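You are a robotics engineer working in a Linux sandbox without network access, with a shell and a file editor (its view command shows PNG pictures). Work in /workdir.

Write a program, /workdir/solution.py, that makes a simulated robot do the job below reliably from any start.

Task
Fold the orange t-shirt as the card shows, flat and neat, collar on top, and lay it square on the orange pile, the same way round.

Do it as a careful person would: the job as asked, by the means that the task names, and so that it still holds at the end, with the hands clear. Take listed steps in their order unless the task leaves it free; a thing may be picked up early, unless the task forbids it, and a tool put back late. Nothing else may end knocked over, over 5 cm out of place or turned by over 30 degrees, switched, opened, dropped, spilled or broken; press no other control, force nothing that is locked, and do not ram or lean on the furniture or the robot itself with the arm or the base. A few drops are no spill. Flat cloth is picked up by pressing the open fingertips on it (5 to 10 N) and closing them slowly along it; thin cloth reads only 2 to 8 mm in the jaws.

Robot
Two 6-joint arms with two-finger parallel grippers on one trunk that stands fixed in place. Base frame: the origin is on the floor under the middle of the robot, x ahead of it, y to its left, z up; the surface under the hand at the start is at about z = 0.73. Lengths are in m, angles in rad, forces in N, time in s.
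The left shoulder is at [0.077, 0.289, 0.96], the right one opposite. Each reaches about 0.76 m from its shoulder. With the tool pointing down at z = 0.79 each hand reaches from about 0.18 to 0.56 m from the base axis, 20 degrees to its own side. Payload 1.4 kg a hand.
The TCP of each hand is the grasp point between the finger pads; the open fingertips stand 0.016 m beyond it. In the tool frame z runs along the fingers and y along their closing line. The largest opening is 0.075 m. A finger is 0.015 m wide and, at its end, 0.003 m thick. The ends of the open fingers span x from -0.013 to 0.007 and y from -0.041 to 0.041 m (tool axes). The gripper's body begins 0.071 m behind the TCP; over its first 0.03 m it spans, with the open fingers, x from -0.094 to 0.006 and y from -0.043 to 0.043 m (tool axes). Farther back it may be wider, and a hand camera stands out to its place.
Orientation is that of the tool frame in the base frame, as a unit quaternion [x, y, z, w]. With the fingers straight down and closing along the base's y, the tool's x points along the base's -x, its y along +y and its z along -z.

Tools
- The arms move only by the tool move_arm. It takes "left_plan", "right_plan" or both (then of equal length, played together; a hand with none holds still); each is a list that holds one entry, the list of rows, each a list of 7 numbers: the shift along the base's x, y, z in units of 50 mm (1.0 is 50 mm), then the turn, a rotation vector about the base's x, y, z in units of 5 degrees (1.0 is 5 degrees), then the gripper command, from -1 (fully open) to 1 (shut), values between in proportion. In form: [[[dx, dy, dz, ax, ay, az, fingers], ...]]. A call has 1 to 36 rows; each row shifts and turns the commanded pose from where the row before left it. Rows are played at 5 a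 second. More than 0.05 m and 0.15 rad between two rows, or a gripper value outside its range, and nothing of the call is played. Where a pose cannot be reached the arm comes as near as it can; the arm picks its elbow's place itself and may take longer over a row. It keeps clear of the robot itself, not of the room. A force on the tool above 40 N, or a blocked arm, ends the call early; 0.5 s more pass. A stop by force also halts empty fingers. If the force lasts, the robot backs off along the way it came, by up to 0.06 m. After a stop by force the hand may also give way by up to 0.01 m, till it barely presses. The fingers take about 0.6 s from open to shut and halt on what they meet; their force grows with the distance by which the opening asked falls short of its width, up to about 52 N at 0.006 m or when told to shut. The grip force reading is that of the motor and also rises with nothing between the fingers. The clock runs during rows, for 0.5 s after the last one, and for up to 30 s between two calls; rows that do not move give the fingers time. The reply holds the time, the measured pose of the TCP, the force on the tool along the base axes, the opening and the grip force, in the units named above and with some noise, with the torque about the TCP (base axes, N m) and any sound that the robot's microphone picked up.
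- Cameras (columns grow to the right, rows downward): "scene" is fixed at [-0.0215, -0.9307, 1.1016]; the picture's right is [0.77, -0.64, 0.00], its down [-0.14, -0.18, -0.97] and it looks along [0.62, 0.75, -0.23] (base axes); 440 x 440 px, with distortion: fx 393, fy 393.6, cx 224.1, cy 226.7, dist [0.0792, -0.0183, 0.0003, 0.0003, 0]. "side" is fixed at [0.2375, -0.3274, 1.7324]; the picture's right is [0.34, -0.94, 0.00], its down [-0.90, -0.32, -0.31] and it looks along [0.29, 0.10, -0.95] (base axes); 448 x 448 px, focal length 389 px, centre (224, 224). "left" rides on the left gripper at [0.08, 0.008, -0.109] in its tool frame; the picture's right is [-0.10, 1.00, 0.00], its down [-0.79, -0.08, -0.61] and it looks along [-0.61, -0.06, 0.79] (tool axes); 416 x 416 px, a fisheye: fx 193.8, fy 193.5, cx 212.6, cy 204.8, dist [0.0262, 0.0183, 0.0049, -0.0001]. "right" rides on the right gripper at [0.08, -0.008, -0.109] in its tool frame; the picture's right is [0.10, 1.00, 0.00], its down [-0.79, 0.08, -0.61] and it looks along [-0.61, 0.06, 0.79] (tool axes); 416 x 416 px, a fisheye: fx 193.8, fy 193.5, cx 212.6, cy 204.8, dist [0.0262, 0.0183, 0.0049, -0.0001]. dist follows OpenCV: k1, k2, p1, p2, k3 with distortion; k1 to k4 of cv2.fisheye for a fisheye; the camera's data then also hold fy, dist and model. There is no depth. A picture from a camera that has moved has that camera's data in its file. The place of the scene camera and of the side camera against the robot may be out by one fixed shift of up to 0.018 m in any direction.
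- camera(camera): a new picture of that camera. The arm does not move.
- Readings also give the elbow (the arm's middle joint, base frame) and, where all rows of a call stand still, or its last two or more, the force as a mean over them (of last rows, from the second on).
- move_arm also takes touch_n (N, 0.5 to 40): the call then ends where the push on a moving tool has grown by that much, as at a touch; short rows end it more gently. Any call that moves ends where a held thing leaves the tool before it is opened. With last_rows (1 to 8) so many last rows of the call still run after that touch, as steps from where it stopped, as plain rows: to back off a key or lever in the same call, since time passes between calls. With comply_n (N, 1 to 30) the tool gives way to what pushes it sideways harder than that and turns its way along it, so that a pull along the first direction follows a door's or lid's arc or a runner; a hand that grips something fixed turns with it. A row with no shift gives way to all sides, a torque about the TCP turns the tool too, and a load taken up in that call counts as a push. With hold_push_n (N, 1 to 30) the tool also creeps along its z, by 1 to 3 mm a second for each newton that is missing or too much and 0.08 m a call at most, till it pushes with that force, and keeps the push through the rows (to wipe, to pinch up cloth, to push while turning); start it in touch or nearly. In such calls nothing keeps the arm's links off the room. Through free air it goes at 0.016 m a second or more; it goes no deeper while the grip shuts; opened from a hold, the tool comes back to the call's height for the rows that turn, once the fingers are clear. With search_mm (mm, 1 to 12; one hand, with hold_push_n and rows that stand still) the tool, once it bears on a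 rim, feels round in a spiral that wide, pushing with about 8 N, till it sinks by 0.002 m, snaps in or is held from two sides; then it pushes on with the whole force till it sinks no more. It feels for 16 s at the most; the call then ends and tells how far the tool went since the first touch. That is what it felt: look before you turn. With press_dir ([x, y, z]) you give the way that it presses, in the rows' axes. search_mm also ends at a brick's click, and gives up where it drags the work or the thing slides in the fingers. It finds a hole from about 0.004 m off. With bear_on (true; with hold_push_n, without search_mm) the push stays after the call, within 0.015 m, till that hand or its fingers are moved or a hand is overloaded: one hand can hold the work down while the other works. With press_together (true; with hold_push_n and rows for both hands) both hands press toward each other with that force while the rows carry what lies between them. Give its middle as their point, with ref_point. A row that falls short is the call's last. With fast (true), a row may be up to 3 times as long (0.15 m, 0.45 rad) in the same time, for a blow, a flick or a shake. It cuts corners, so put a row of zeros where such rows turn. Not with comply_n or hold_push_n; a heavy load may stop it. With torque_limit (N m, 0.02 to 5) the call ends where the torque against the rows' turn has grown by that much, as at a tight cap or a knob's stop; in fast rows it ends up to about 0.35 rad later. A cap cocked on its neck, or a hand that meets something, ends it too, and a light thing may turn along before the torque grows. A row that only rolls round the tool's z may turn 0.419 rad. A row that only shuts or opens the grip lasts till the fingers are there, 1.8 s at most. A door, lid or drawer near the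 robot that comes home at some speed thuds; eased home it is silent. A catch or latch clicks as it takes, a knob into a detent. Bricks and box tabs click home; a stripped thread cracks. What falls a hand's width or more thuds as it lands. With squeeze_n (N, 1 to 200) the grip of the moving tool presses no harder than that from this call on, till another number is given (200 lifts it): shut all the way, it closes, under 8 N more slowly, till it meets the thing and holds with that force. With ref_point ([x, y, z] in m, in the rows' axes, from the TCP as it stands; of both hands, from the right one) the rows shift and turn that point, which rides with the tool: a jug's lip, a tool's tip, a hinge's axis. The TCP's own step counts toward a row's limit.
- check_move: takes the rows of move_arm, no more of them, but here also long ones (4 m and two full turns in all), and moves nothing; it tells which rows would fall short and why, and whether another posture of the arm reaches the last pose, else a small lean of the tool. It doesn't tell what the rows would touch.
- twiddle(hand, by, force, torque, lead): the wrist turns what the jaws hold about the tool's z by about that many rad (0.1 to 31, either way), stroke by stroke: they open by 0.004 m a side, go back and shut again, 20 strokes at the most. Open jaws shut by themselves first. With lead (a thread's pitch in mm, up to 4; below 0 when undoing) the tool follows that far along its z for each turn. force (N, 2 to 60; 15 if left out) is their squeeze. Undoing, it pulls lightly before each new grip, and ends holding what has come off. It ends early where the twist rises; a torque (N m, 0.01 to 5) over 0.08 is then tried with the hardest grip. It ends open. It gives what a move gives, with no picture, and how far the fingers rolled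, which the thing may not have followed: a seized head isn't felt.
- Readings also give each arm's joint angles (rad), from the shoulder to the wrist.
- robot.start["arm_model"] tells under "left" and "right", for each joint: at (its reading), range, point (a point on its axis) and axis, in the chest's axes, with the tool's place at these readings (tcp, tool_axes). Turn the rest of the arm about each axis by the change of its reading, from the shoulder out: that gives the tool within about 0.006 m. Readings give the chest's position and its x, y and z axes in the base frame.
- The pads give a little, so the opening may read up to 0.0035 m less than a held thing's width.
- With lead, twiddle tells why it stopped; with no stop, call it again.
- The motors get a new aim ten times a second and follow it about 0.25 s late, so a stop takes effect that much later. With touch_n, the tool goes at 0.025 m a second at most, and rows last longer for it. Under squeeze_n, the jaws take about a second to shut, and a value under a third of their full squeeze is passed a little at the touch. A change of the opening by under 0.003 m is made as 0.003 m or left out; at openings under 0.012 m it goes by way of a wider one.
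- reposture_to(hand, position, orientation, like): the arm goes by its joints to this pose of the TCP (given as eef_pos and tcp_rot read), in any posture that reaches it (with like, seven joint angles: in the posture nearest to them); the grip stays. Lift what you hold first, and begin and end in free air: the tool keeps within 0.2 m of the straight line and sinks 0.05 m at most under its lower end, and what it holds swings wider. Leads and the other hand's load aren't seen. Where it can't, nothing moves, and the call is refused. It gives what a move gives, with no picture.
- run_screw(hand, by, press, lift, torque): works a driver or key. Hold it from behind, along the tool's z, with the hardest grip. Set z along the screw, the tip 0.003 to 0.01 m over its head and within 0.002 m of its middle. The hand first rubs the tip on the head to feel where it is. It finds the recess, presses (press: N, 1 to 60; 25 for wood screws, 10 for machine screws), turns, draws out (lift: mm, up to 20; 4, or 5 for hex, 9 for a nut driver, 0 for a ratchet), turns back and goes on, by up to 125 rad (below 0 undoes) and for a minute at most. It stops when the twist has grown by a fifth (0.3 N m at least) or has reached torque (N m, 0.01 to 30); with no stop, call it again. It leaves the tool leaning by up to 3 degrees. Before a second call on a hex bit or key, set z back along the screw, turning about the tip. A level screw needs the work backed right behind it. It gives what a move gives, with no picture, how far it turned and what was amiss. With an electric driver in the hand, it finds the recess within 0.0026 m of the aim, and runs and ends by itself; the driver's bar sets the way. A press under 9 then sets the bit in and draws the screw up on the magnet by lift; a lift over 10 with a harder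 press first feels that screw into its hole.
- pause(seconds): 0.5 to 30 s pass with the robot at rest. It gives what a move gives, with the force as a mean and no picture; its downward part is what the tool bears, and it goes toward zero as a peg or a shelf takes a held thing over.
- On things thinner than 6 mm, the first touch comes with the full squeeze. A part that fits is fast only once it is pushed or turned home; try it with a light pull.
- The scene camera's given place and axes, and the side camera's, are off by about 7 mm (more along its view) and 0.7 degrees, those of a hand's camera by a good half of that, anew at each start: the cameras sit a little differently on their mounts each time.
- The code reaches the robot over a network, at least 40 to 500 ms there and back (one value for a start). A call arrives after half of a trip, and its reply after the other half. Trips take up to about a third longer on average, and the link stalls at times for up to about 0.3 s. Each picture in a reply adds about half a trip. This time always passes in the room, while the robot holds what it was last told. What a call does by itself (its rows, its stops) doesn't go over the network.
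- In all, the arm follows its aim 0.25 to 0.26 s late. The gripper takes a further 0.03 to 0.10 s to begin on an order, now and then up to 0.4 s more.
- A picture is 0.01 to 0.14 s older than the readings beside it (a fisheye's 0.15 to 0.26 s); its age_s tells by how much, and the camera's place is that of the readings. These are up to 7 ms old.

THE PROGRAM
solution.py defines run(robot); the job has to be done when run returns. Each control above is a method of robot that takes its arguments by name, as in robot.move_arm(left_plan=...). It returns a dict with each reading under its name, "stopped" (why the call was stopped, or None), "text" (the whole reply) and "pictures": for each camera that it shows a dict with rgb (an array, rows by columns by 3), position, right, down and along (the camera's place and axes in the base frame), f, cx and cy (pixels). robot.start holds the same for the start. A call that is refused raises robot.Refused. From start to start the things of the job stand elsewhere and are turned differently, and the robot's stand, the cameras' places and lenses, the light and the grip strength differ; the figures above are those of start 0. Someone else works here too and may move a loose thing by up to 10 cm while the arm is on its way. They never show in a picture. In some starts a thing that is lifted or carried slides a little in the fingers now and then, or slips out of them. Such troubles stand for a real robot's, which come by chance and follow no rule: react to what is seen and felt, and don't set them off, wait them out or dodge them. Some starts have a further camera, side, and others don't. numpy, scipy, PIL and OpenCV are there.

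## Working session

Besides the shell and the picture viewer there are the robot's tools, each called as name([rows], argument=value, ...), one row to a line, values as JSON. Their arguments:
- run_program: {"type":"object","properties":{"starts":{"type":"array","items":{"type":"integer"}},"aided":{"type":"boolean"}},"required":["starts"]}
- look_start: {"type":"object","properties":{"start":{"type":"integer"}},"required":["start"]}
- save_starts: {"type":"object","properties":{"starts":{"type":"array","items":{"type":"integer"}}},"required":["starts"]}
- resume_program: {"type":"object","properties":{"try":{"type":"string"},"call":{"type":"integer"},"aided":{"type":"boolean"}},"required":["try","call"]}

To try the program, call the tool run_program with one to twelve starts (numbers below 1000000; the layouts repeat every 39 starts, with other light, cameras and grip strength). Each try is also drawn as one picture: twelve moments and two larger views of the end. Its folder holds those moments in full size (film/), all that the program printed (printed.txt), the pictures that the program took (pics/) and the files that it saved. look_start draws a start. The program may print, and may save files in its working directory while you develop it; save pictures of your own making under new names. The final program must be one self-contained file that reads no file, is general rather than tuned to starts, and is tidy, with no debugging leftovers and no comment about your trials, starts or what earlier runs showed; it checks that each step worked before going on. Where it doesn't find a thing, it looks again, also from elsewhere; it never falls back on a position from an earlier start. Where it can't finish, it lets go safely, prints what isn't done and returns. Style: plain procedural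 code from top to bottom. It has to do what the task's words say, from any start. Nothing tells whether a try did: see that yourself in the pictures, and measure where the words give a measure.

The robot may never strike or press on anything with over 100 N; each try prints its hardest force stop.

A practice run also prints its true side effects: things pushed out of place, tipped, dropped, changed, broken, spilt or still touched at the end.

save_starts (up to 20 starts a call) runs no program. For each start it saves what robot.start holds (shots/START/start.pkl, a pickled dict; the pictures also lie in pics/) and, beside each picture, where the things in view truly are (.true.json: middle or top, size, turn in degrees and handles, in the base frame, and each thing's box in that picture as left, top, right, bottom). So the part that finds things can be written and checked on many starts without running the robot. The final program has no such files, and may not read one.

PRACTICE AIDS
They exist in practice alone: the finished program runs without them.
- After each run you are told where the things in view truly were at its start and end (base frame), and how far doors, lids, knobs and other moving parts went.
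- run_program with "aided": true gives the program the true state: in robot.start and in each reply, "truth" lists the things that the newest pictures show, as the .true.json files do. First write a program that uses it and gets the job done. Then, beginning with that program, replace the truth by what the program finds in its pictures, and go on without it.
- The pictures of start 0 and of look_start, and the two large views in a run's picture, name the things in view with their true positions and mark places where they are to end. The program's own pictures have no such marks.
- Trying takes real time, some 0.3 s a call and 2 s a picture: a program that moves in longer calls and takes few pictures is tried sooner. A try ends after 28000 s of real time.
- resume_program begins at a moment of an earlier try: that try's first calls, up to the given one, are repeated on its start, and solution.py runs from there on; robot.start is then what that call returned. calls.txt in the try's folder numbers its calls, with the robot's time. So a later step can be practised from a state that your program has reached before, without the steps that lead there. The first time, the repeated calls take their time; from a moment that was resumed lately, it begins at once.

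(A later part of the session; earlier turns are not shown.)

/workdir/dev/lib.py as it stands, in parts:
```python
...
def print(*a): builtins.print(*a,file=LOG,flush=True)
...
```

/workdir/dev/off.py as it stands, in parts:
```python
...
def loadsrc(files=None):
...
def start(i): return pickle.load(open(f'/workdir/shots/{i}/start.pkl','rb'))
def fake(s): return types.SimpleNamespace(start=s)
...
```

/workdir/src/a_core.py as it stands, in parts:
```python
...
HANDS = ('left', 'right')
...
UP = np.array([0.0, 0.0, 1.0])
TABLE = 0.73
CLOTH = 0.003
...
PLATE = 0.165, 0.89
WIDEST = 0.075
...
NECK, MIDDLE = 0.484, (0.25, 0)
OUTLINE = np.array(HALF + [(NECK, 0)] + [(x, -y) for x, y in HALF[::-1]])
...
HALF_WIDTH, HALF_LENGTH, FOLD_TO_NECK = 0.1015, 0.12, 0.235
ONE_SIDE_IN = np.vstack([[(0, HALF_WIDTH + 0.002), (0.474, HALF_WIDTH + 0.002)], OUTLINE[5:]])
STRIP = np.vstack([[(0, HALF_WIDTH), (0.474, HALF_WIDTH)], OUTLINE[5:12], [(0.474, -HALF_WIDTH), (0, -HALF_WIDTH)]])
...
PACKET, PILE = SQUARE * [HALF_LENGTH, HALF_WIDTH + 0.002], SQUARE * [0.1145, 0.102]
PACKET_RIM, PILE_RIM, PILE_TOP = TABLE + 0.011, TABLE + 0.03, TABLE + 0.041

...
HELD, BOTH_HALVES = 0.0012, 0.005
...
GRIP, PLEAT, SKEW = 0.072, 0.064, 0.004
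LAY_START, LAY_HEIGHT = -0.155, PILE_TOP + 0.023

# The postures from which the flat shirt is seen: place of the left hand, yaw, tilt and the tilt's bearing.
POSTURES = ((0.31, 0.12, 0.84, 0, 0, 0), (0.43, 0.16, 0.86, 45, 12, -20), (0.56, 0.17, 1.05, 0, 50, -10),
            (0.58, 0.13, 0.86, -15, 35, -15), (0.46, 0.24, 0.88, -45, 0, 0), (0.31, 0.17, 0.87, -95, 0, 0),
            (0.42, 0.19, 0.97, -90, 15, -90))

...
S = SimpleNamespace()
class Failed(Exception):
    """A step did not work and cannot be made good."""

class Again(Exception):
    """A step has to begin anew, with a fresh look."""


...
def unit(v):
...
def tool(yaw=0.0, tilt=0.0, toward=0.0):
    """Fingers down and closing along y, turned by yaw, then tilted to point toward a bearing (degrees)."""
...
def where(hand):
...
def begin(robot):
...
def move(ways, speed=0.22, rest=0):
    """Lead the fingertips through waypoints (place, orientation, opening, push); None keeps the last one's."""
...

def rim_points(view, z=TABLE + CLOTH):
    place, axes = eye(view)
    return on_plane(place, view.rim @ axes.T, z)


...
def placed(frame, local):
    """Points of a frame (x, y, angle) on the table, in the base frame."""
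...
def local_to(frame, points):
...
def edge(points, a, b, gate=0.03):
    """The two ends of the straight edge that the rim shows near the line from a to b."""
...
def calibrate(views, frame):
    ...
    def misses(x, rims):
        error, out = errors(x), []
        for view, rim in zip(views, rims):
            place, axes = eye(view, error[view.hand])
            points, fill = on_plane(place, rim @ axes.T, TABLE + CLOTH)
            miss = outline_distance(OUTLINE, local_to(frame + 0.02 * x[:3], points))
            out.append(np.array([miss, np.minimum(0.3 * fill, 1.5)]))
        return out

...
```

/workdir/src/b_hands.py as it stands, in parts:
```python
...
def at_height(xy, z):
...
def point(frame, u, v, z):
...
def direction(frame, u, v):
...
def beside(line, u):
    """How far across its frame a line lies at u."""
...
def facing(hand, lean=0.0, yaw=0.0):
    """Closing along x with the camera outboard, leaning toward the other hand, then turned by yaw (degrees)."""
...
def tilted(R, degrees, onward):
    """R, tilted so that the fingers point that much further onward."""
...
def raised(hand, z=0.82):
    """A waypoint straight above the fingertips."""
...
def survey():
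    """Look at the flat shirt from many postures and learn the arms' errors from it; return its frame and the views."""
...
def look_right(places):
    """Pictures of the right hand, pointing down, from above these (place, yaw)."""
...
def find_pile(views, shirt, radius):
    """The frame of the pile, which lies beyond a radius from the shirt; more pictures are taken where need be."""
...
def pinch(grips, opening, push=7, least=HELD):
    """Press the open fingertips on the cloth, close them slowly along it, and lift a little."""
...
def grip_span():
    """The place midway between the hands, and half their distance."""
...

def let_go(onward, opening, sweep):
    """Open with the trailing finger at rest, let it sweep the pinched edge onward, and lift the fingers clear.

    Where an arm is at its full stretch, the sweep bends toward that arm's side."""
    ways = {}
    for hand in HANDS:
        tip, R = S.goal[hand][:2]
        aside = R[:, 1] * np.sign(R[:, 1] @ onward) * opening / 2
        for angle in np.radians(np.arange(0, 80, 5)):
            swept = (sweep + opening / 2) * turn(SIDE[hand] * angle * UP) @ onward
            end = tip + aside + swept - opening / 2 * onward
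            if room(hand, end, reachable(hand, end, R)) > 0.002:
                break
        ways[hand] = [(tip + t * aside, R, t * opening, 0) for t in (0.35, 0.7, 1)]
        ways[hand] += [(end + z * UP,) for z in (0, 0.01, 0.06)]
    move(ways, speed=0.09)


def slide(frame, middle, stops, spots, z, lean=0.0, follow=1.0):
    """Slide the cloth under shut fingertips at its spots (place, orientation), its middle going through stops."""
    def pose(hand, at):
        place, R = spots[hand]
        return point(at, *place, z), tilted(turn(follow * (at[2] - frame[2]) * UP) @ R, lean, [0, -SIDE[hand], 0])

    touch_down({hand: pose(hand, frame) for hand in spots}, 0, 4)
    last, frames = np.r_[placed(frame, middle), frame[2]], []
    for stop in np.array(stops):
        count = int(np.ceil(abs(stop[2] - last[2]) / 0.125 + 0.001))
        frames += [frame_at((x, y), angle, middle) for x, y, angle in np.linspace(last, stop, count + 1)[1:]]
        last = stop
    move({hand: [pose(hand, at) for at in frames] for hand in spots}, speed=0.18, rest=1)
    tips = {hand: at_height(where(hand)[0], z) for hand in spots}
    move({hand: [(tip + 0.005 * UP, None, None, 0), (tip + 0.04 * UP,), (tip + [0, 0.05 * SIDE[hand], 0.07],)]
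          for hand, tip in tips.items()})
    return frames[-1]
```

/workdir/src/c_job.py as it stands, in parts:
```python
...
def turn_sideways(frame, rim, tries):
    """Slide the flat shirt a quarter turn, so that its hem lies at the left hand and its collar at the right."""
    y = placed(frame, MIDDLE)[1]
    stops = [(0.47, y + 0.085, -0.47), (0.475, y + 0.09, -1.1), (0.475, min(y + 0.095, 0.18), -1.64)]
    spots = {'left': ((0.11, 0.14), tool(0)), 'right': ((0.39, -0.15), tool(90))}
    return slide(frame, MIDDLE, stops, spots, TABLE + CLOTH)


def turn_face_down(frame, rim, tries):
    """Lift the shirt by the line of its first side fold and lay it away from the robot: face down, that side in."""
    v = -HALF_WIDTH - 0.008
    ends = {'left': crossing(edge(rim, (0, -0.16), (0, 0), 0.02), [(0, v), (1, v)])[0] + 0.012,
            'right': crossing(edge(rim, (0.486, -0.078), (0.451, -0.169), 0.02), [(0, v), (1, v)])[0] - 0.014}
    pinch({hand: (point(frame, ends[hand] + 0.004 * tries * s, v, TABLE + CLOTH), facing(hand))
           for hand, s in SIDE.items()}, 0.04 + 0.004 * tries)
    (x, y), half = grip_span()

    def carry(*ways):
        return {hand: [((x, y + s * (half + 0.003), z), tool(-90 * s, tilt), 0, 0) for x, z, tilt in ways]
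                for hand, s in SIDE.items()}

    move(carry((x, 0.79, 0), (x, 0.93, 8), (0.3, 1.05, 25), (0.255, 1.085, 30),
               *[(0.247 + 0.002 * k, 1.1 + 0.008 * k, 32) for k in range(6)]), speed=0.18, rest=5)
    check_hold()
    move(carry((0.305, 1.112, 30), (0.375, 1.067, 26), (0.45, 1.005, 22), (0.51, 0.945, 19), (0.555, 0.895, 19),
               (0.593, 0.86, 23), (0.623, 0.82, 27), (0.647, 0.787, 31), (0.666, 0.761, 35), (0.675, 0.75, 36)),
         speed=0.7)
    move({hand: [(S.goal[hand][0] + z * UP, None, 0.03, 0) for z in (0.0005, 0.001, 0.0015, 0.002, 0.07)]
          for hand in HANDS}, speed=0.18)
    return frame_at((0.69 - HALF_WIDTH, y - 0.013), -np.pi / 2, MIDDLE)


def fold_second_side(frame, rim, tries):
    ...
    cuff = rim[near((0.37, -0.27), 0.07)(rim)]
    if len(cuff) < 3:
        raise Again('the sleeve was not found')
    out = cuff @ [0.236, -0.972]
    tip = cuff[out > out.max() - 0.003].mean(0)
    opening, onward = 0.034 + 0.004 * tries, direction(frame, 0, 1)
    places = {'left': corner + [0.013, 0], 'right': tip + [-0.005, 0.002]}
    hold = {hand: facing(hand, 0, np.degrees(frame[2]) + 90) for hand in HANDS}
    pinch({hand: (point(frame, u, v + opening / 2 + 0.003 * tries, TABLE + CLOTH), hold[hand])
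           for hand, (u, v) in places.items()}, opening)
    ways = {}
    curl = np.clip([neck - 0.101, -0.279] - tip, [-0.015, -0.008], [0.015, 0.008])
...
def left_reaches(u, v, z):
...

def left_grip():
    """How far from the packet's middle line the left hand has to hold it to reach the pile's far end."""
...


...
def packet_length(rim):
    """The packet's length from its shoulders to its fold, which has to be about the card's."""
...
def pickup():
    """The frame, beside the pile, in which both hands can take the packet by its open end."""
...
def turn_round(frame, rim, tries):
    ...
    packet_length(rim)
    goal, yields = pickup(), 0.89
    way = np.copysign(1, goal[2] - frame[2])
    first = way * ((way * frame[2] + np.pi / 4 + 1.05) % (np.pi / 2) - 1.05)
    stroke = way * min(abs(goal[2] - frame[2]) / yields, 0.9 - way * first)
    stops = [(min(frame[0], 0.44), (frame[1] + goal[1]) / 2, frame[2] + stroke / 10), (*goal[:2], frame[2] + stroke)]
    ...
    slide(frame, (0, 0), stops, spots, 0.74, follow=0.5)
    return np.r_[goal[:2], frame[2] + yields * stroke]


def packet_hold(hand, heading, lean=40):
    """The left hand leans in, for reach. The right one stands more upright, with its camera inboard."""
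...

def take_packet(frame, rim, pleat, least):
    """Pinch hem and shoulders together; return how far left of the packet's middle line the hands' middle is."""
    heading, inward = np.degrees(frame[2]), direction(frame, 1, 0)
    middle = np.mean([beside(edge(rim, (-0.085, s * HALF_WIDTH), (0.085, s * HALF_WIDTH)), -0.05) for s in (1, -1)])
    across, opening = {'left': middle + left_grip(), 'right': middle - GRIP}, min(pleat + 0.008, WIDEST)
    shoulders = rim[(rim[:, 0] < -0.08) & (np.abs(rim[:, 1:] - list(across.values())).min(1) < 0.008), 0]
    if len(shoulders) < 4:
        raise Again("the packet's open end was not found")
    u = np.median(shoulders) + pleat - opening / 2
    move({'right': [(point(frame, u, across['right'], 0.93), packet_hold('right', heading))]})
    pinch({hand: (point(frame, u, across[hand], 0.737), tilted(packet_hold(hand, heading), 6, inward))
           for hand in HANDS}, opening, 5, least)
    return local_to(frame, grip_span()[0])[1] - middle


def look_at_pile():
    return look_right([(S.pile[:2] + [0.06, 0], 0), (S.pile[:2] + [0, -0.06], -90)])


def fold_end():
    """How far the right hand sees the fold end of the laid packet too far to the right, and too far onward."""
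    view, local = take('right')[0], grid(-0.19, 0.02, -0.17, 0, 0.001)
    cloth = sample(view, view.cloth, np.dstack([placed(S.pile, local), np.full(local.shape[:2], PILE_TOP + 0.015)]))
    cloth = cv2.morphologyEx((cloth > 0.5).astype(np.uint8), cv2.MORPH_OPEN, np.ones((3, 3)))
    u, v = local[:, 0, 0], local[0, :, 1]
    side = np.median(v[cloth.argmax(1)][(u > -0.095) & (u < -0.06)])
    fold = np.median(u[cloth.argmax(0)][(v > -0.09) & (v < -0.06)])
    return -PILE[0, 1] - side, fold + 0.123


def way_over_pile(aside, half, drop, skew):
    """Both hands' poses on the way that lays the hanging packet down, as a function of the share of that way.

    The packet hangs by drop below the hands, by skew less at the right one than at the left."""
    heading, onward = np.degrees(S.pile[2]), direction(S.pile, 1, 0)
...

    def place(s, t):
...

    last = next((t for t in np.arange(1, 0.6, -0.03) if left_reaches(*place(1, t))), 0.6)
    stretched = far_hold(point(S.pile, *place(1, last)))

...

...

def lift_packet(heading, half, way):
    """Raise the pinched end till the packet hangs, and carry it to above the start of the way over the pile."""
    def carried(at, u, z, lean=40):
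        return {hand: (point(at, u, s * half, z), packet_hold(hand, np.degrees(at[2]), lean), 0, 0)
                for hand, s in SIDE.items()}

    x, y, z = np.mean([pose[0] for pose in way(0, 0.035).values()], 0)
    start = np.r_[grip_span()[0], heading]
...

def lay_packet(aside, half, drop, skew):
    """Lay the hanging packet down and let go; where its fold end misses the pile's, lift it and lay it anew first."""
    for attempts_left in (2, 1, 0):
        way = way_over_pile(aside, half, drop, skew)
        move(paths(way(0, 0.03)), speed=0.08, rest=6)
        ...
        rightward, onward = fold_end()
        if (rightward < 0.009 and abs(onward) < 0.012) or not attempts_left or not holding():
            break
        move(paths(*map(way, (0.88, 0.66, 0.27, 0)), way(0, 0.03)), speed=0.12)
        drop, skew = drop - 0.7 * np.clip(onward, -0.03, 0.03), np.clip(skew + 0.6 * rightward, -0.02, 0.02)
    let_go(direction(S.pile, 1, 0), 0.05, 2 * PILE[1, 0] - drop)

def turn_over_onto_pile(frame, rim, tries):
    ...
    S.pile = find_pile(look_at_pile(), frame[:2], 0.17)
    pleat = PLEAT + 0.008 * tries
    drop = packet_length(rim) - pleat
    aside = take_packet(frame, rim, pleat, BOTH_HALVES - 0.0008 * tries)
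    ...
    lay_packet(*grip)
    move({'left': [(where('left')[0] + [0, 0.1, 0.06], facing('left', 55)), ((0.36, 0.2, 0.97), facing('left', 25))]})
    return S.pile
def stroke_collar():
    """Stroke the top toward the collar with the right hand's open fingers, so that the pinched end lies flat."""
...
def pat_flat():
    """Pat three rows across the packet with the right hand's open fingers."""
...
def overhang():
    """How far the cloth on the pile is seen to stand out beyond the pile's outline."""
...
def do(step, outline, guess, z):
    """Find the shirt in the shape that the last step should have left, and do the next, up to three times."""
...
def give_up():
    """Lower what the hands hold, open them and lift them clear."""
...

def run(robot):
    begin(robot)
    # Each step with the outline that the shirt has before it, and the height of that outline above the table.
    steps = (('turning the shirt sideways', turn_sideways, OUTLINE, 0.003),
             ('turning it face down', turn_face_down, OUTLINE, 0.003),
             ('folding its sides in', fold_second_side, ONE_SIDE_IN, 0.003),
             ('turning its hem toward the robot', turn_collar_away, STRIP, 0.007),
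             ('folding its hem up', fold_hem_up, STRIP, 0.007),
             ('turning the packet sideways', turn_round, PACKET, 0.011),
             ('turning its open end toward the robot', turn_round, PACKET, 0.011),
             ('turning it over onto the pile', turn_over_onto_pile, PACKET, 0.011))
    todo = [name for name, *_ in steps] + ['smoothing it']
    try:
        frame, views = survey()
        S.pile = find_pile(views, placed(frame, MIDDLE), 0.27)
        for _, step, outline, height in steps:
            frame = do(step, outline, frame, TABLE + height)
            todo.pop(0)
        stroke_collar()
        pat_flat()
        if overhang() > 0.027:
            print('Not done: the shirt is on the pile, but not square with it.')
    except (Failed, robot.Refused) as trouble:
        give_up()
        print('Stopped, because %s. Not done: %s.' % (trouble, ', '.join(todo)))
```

View /tmp/a.png

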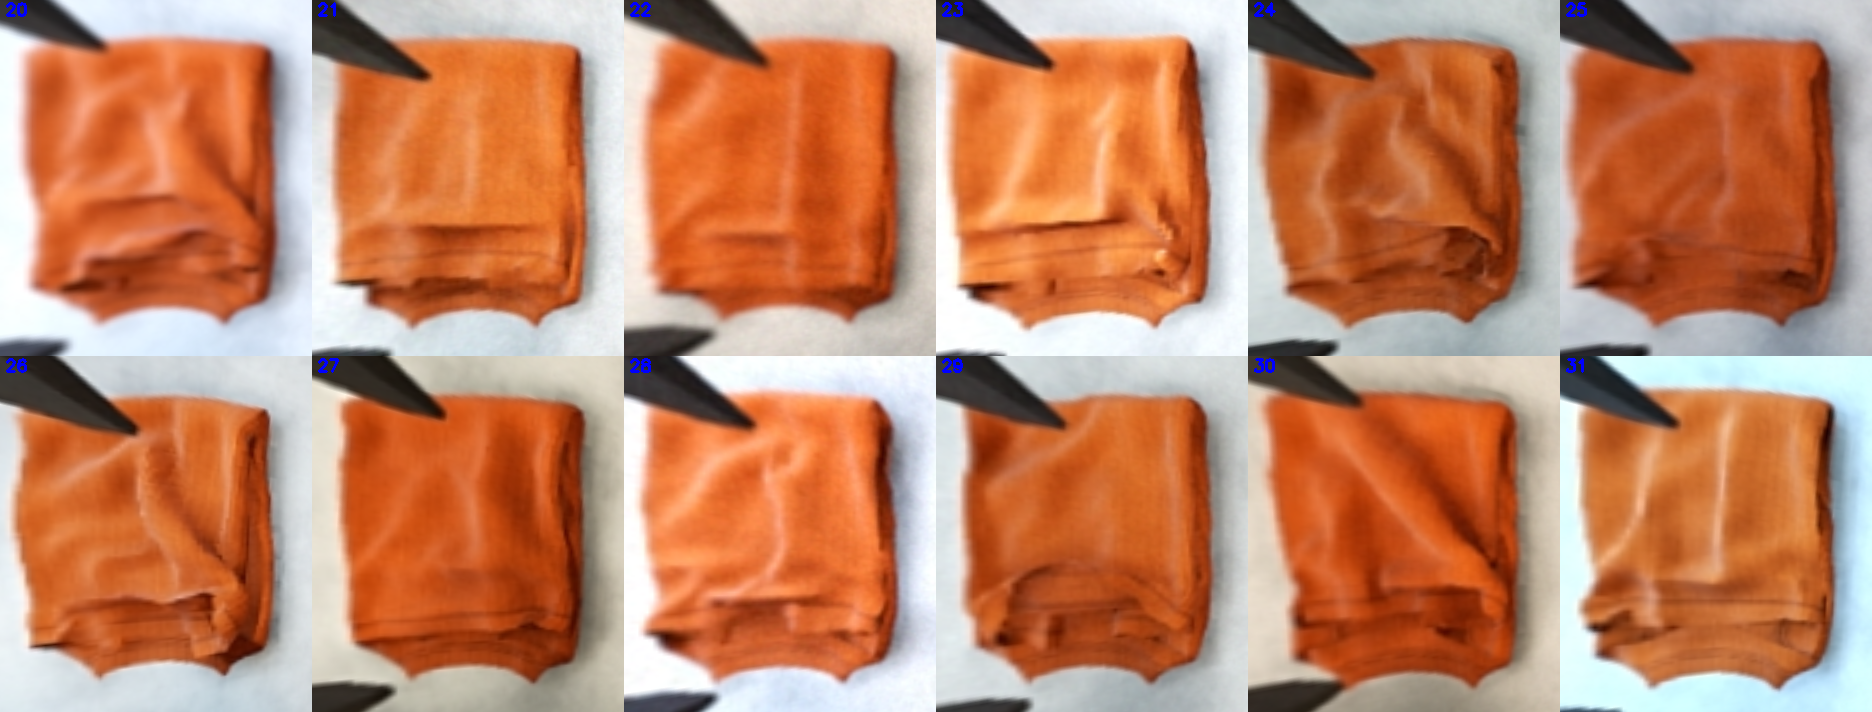

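```bash
cd /workdir && cat >> dev/truths.py <<'EOF'
MORE={20:(0.174,0,0.325,-0.406,-92),21:(0.224,-0.1,0.358,-0.487,-88),22:(0.224,0.1,0.384,-0.299,-81),23:(0.224,-0.1,0.367,-0.486,-98),24:(0.274,0.05,0.403,-0.334,-87),25:(0.174,0.05,0.316,-0.326,-88),26:(0.224,0.05,0.36,-0.355,-95),27:(0.174,0.05,0.332,-0.329,-92),28:(0.224,-0.05,0.393,-0.453,-89),29:(0.174,0,0.312,-0.366,-98),30:(0.174,-0.05,0.302,-0.434,-91),31:(0.174,0,0.33,-0.404,-103)}
_pile,_shirt=pile,shirt
def pile(n):
    if n%39 not in MORE: return _pile(n)
    h,c,x,y,t=MORE[n%39];return dict(centre=[x,y,0.761],yaw=t),None
def shirt(n): return MORE[n%39][:2] if n%39 in MORE else _shirt(n)
EOF
python3 - <<'EOF'
import sys;sys.path.insert(0,'/workdir/dev')
from off import *
import truths
m=loadsrc();m.begin(fake(start(0)));m.S.error={h:m.ERROR_MEAN for h in m.HANDS};R=[]
for n in range(32):
    t=truths.pile(n)[0];p=np.r_[t['centre'][:2],np.radians(t['yaw']+90)];p[:2]=m.placed(p,[-0.003,-0.001]);p[2]-=0.02;out=[]
    for u in(0.062,0.09,0.115):
        q=m.placed(p,[u,0.076]);to=m.unit(m.S.base['left'][:2]-q)
        for d in np.arange(-0.04,0.1,0.004):
            m.S.pile=p+np.r_[d*to,0]
            if m.left_reaches(u,0.076,m.LAY_HEIGHT): break
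        out.append(d)
    R.append((out[1],n,truths.shirt(n),p,out,np.linalg.norm(m.S.base['left'][:2]-m.placed(p,[0.062,0.076]))))
for r in sorted(R,key=lambda r:-r[0])[:18]: print(r[1],np.round(r[2],3),r[3],np.round(r[4],3),'%.3f'%r[5])
EOF
grep -h "SEE" runs/02[56]_start*/log.txt | grep -E "packet|half|round" | head -0; python3 - <<'EOF'
import glob,re,numpy as np
for d in sorted(glob.glob('/workdir/runs/026_start*')):
    L=[np.array([x.split() for x in re.findall(r'\[([^\]]*)\]',l)],float) for l in open(d+'/log.txt') if re.match('SEE (packet|half|round)',l)]
    print(d[-3:],'%.2f'%L[0][1,2],*['| %.2f->%.2f (%3d %3d)'%(l[0,2],l[1,2],*(1e3*(l[1,:2]-l[0,:2]))) for l in L[1:]])
EOF
```

```text
23 [ 0.224 -0.1  ] [ 0.3639 -0.4866 -0.1596] [0.052 0.068 0.088] 0.814
21 [ 0.224 -0.1  ] [ 0.355  -0.4881  0.0149] [0.032 0.044 0.056] 0.795
28 [ 0.224 -0.05 ] [ 0.39   -0.4541 -0.0025] [0.02  0.036 0.048] 0.784
10 [ 0.224 -0.1  ] [ 0.3782 -0.4764  0.1196] [0.024 0.032 0.044] 0.786
16 [ 0.224 -0.05 ] [ 0.367  -0.4289 -0.0375] [-0.008  0.004  0.02 ] 0.754
31 [0.174 0.   ] [ 0.3269 -0.4043 -0.2469] [-0.028 -0.004  0.012] 0.732
6 [0.174 0.   ] [ 0.3329 -0.4025 -0.1771] [-0.032 -0.016  0.004] 0.727
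17 [ 0.174 -0.05 ] [ 0.313  -0.4369 -0.0375] [-0.028 -0.016 -0.   ] 0.736
4 [0.174 0.   ] [ 0.3298 -0.3782 -0.2818] [-0.04 -0.02 -0.  ] 0.714
9 [0.174 0.   ] [ 0.3883 -0.4206  0.2069] [-0.028 -0.02  -0.008] 0.735
0 [ 0.224 -0.05 ] [ 0.342  -0.4181  0.0149] [-0.036 -0.024 -0.012] 0.727
1 [ 0.174 -0.05 ] [ 0.3486 -0.456   0.3465] [-0.024 -0.024 -0.02 ] 0.737
18 [ 0.174 -0.05 ] [ 0.314  -0.4321  0.0149] [-0.036 -0.024 -0.012] 0.727
30 [ 0.174 -0.05 ] [ 0.299  -0.4349 -0.0375] [-0.036 -0.024 -0.012] 0.728
19 [0.174 0.   ] [ 0.344  -0.4029 -0.0375] [-0.04  -0.028 -0.016] 0.720
20 [0.174 0.   ] [ 0.322  -0.4069 -0.0549] [-0.04  -0.036 -0.02 ] 0.714
2 [0.174 0.05 ] [ 0.3241 -0.3254  0.1022] [-0.04 -0.04 -0.04] 0.630
3 [0.224 0.1  ] [ 0.3689 -0.2577 -0.1073] [-0.04 -0.04 -0.04] 0.618
236 -3.18 | -1.65->-1.58 (  6  -2) | -0.07->0.02 (  2  -3) | 0.26->0.19 (  3   0)
238 -3.10 | -1.64->-1.60 (  5  -8) | -0.07->0.01 (  0  -4) | 0.22->0.10 (  2  -4) | 0.22->0.10 (  3  -2) | 0.22->0.12 (  4  -2)
239 -3.09 | -1.64->-1.59 (  7   2) | -0.07->-0.08 (  8  -4) | 0.22->0.08 (  6  -5) | 0.22->0.11 (  6  -3)
240 -3.11 | -1.64->-1.57 (  5  -2) | -0.07->-0.03 (  4  -1) | 0.22->0.15 (  3   0)
241 -3.03 | -1.63->-1.54 (  4   1) | -0.07->-0.02 (  3  -3) | 0.23->0.13 (  2  -1)
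243 -3.10 | -1.64->-1.57 (  8  -3) | -0.07->-0.07 (  6  -3) | 0.22->0.13 (  6  -2)
244 -3.28 | -1.66->-1.58 ( 10   0) | -0.07->0.00 (  7  -6) | 0.22->0.13 (  2  -4)
247 -3.11 | -1.64->-1.55 (  2   2) | -0.07->-0.02 (  4  -2) | 0.22->0.14 (  2  -1)
248 -3.08 | -1.63->-1.54 (  5  -2) | -0.07->-0.04 (  4  -1) | 0.22->0.11 (  7   0)
249 -3.20 | -1.65->-1.53 (  9  -5) | -0.07->-0.05 (  5  -2) | 0.22->0.14 (  5   2)
251 -3.12 | -1.64->-1.55 (  6  -4) | -0.07->-0.04 (  1  -1) | 0.22->0.08 (  5  -1) | 0.22->0.12 (  4   0)
252 -3.07 | -1.63->-1.58 (  7  -5) | -0.07->-0.03 (  4  -4) | 0.22->0.12 (  2   0)
```

```bash
cd /workdir
rm -rf src_027 && cp -r src src_027 && python3 - <<'EOF'
def sub(s,a,b):
    assert s.count(a)==1,(s.count(a),a)
    return s.replace(a,b)
p='src/a_core.py';s=open(p).read()
s=sub(s,"class Again(Exception):","class Again(Failed):")
s=sub(s,'''LAY_START, LAY_HEIGHT = -0.155, PILE_TOP + 0.023
''','''LAY_START, LAY_HEIGHT = -0.155, PILE_TOP + 0.023

# How far the pile may be shifted and turned to bring it within reach.
PILE_SHIFT, PILE_TURN = 0.038, 0.3
SWEEP_RISE = 0.0
''')
s=sub(s,"PACKET_RIM, PILE_RIM, PILE_TOP = TABLE + 0.011, TABLE + 0.03, TABLE + 0.041","FLAT_RIM, STRIP_RIM, PACKET_RIM, PILE_RIM, PILE_TOP = TABLE + np.array([CLOTH, 0.007, 0.011, 0.03, 0.041])")
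s=s.replace("z=TABLE + CLOTH","z=FLAT_RIM").replace("rim @ axes.T, TABLE + CLOTH)","rim @ axes.T, FLAT_RIM)")
open(p,'w').write(s)

p='src/b_hands.py';s=open(p).read()
s=sub(s,"def let_go(onward, opening, sweep):","def let_go(onward, opening, sweep, rise=0.0):")
s=sub(s,"ways[hand] += [(end + z * UP,) for z in (0, 0.01, 0.06)]","ways[hand] += [(end + (rise + z) * UP,) for z in (0, 0.01, 0.06)]")
s=sub(s,'''"""Slide the cloth under shut fingertips at its spots (place, orientation), its middle going through stops."""''','''"""Slide a thing under shut fingertips at its spots (place, orientation), its middle going through stops."""''')
open(p,'w').write(s)

p='src/c_job.py';s=open(p).read()
s=sub(s,'''def left_grip():''','''def look_at_pile():
    return look_right([(S.pile[:2] + [0.06, 0], 0), (S.pile[:2] + [0, -0.06], -90)])


def draw_pile_nearer(shirt):
    """Where the left hand cannot reach the pile's far left corner, draw that corner a little toward it."""
    home, corner = S.pile, (0.07, GRIP + 0.006)
    for _ in range(3):
        spare = PILE_SHIFT - np.linalg.norm(S.pile[:2] - home[:2])
        if left_reaches(*corner, LAY_HEIGHT) or spare < 0.005 or abs(S.pile[2] - home[2]) > PILE_TURN:
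            return
        start = placed(S.pile, corner)
        end = start + min(0.028, spare + 0.004) * unit(S.base['left'][:2] - start)
        move({'right': [raised('right', 0.87), (at_height(start, 0.87), tool(-45), 0)]})
        slide(S.pile, corner, [(*end, S.pile[2])], {'right': (corner, tool(-45))}, PILE_TOP)
        S.pile = find_pile(look_at_pile(), shirt, 0.2)


def left_grip():''')
s=sub(s,'''def look_at_pile():
    return look_right([(S.pile[:2] + [0.06, 0], 0), (S.pile[:2] + [0, -0.06], -90)])


def fold_end''','def fold_end')
s=sub(s,"goal, yields = pickup(), 0.89","goal, slack = pickup(), 0.11")
s=sub(s,"abs(goal[2] - frame[2]) / yields,","abs(goal[2] - frame[2]) + slack,")
s=sub(s,"frame[2] + yields * stroke]","frame[2] + stroke - way * slack]")
s=sub(s,"fold + 0.123","fold + 0.125")
a=s.index('def take_packet(');b=s.index('def fold_end(')
s=s[:a]+'''def take_packet(frame, rim, pleat, least):
    """Pinch hem and shoulders together, and return the grip.

    That is the packet's length, the cloth gathered in the jaws, how much more of it is in the right ones, how far left
    of the packet's middle line the hands' middle is, and half their distance."""
    heading, inward, length = np.degrees(frame[2]), direction(frame, 1, 0), packet_length(rim)
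    middle = np.mean([beside(edge(rim, (-0.085, s * HALF_WIDTH), (0.085, s * HALF_WIDTH)), -0.05) for s in (1, -1)])
    across, opening = {'left': middle + left_grip(), 'right': middle - GRIP}, min(pleat + 0.008, WIDEST)
    shoulders = rim[(rim[:, 0] < -0.08) & (np.abs(rim[:, 1:] - list(across.values())).min(1) < 0.008), 0]
    if len(shoulders) < 4:
        raise Again("the packet's open end was not found")
    u = np.median(shoulders) + pleat - opening / 2
    move({'right': [(point(frame, u, across['right'], 0.93), packet_hold('right', heading))]})
    pinch({hand: (point(frame, u, across[hand], 0.737), tilted(packet_hold(hand, heading), 6, inward))
           for hand in HANDS}, opening, 5, least)
    between, half = grip_span()
    aside = local_to(frame, between)[1] - middle
    return SimpleNamespace(length=length, pleat=pleat, skew=SKEW, aside=aside + 0.002, half=half + 0.002)


'''+s[b:]
a=s.index('def way_over_pile(');b=s.index('    last = next((t for t')
s=s[:a]+'''def way_over_pile(grip):
    """Both hands' poses on the way that lays the hanging packet down, as a function of the share of that way."""
    heading, onward = np.degrees(S.pile[2]), direction(S.pile, 1, 0)
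    first = max(LAY_START, (PLATE[0] + 0.007 - S.pile[0] + grip.half * abs(onward[1])) / onward[0])
    pleat = {s: grip.pleat - s * grip.skew / 2 for s in (1, -1)}
    end = {s: (grip.length / 2 - pleat[s] + 0.003, grip.aside + s * grip.half) for s in (1, -1)}
    shift = next((d for d in np.arange(0, 0.01, 0.002) if left_reaches(end[1][0], end[1][1] + d, LAY_HEIGHT)), 0.01)

    def place(s, t):
        (u, v), hang = end[s], PILE_TOP + grip.length - pleat[s] + 0.013
        z = LAY_HEIGHT + (hang - LAY_HEIGHT) * np.interp(t, [0, 0.27, 0.66, 0.88, 1], [1, 0.82, 0.46, 0.2, 0])
        return np.array([first + t * (u - first), v + t * shift, z])

'''+s[b:]
s=sub(s,"def lift_packet(heading, half, way):","def lift_packet(heading, grip):")
s=sub(s,"point(at, u, s * half, z), packet_hold","point(at, u, s * grip.half, z), packet_hold")
s=sub(s,"    x, y, z = np.mean([pose[0] for pose in way(0, 0.035)","    way = way_over_pile(grip)\n    x, y, z = np.mean([pose[0] for pose in way(0, 0.035)")
s=sub(s,"def lay_packet(aside, half, drop, skew):","def lay_packet(grip):")
s=sub(s,"way = way_over_pile(aside, half, drop, skew)","way = way_over_pile(grip)")
s=sub(s,"abs(onward) < 0.012)","abs(onward) < 0.011)")
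s=sub(s,"""        drop, skew = drop - 0.7 * np.clip(onward, -0.03, 0.03), np.clip(skew + 0.6 * rightward, -0.02, 0.02)
    let_go(direction(S.pile, 1, 0), 0.05, 2 * PILE[1, 0] - drop)""","""        grip.pleat += 0.7 * np.clip(onward, -0.03, 0.03)
        grip.skew = np.clip(grip.skew + 0.6 * rightward, -0.02, 0.02)
    let_go(direction(S.pile, 1, 0), 0.05, grip.pleat - 0.01, SWEEP_RISE)""")
a=s.index("    pleat = PLEAT + 0.008 * tries\n");b=s.index("    move({'left': [(where('left')[0] + [0, 0.1, 0.06]")
s=s[:a]+'''    grip = take_packet(frame, rim, PLEAT + 0.008 * tries, BOTH_HALVES - 0.0008 * tries)
    lift_packet(frame[2], grip)
    lay_packet(grip)
'''+s[b:]
a=s.index('def run(robot):')
s=s[:a]+'''def run(robot):
    begin(robot)
    todo = ['face down', 'sides in', 'hem up', 'turned over onto the pile', 'flat and square on the pile']
    try:
        frame, views = survey()
        S.pile = find_pile(views, placed(frame, MIDDLE), 0.27)
        frame = do(turn_sideways, OUTLINE, frame, FLAT_RIM)
        frame = do(turn_face_down, OUTLINE, frame, FLAT_RIM)
        todo.remove('face down')

        frame = do(fold_second_side, ONE_SIDE_IN, frame, FLAT_RIM)
        frame = do(turn_collar_away, STRIP, frame, STRIP_RIM)
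        todo.remove('sides in')

        draw_pile_nearer(placed(frame, MIDDLE))
        frame = do(fold_hem_up, STRIP, frame, STRIP_RIM)
        frame = do(turn_round, PACKET, frame, PACKET_RIM)
        todo.remove('hem up')

        frame = do(turn_round, PACKET, frame, PACKET_RIM)
        do(turn_over_onto_pile, PACKET, frame, PACKET_RIM)
        todo.remove('turned over onto the pile')

        stroke_collar()
        pat_flat()
        if overhang() > 0.027:
            raise Failed("the shirt stands out beyond the pile's edges")
    except (Failed, robot.Refused) as trouble:
        give_up()
        print('Stopped, because %s. Not done: %s.' % (trouble, ', '.join(todo)))
'''
s=s.replace("v, TABLE + CLOTH), facing(hand))","v, FLAT_RIM), facing(hand))").replace("spots, TABLE + CLOTH)","spots, FLAT_RIM)").replace("0.003 * tries, TABLE + CLOTH)","0.003 * tries, FLAT_RIM)")
open(p,'w').write(s)
EOF
awk 'length>120{print FILENAME": "FNR": "length}' src/*.py; grep -n "CLOTH" src/*.py; grep -h "^PILE" runs/026_start2{36,38,44,48,52}/log.txt
```

```text
src/a_core.py:19:CLOTH = 0.003
src/a_core.py:45:FLAT_RIM, STRIP_RIM, PACKET_RIM, PILE_RIM, PILE_TOP = TABLE + np.array([CLOTH, 0.007, 0.011, 0.03, 0.041])
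src/c_job.py:86:    return slide(frame, MIDDLE, stops, spots, TABLE + 2 * CLOTH, 20)
src/c_job.py:133:    pinch({hand: (point(frame, *corners[hand] + [opening / 2 - 0.002 + 0.003 * tries, -0.012 * s], TABLE + 2 * CLOTH),
PILE [ 0.3271 -0.3269  0.115 ]
PILE [ 0.3246 -0.3293  0.1134]
PILE [ 0.3303 -0.3741 -0.2918]
PILE [ 0.3286 -0.3788 -0.2906]
PILE [ 0.3798 -0.4717  0.0921]
PILE [ 0.3832 -0.4773  0.115 ]
PILE [ 0.3275 -0.3871  0.2529]
PILE [ 0.3285 -0.39    0.2395]
PILE [ 0.3145 -0.4282  0.0412]
PILE [ 0.3151 -0.4315  0.0122]
```

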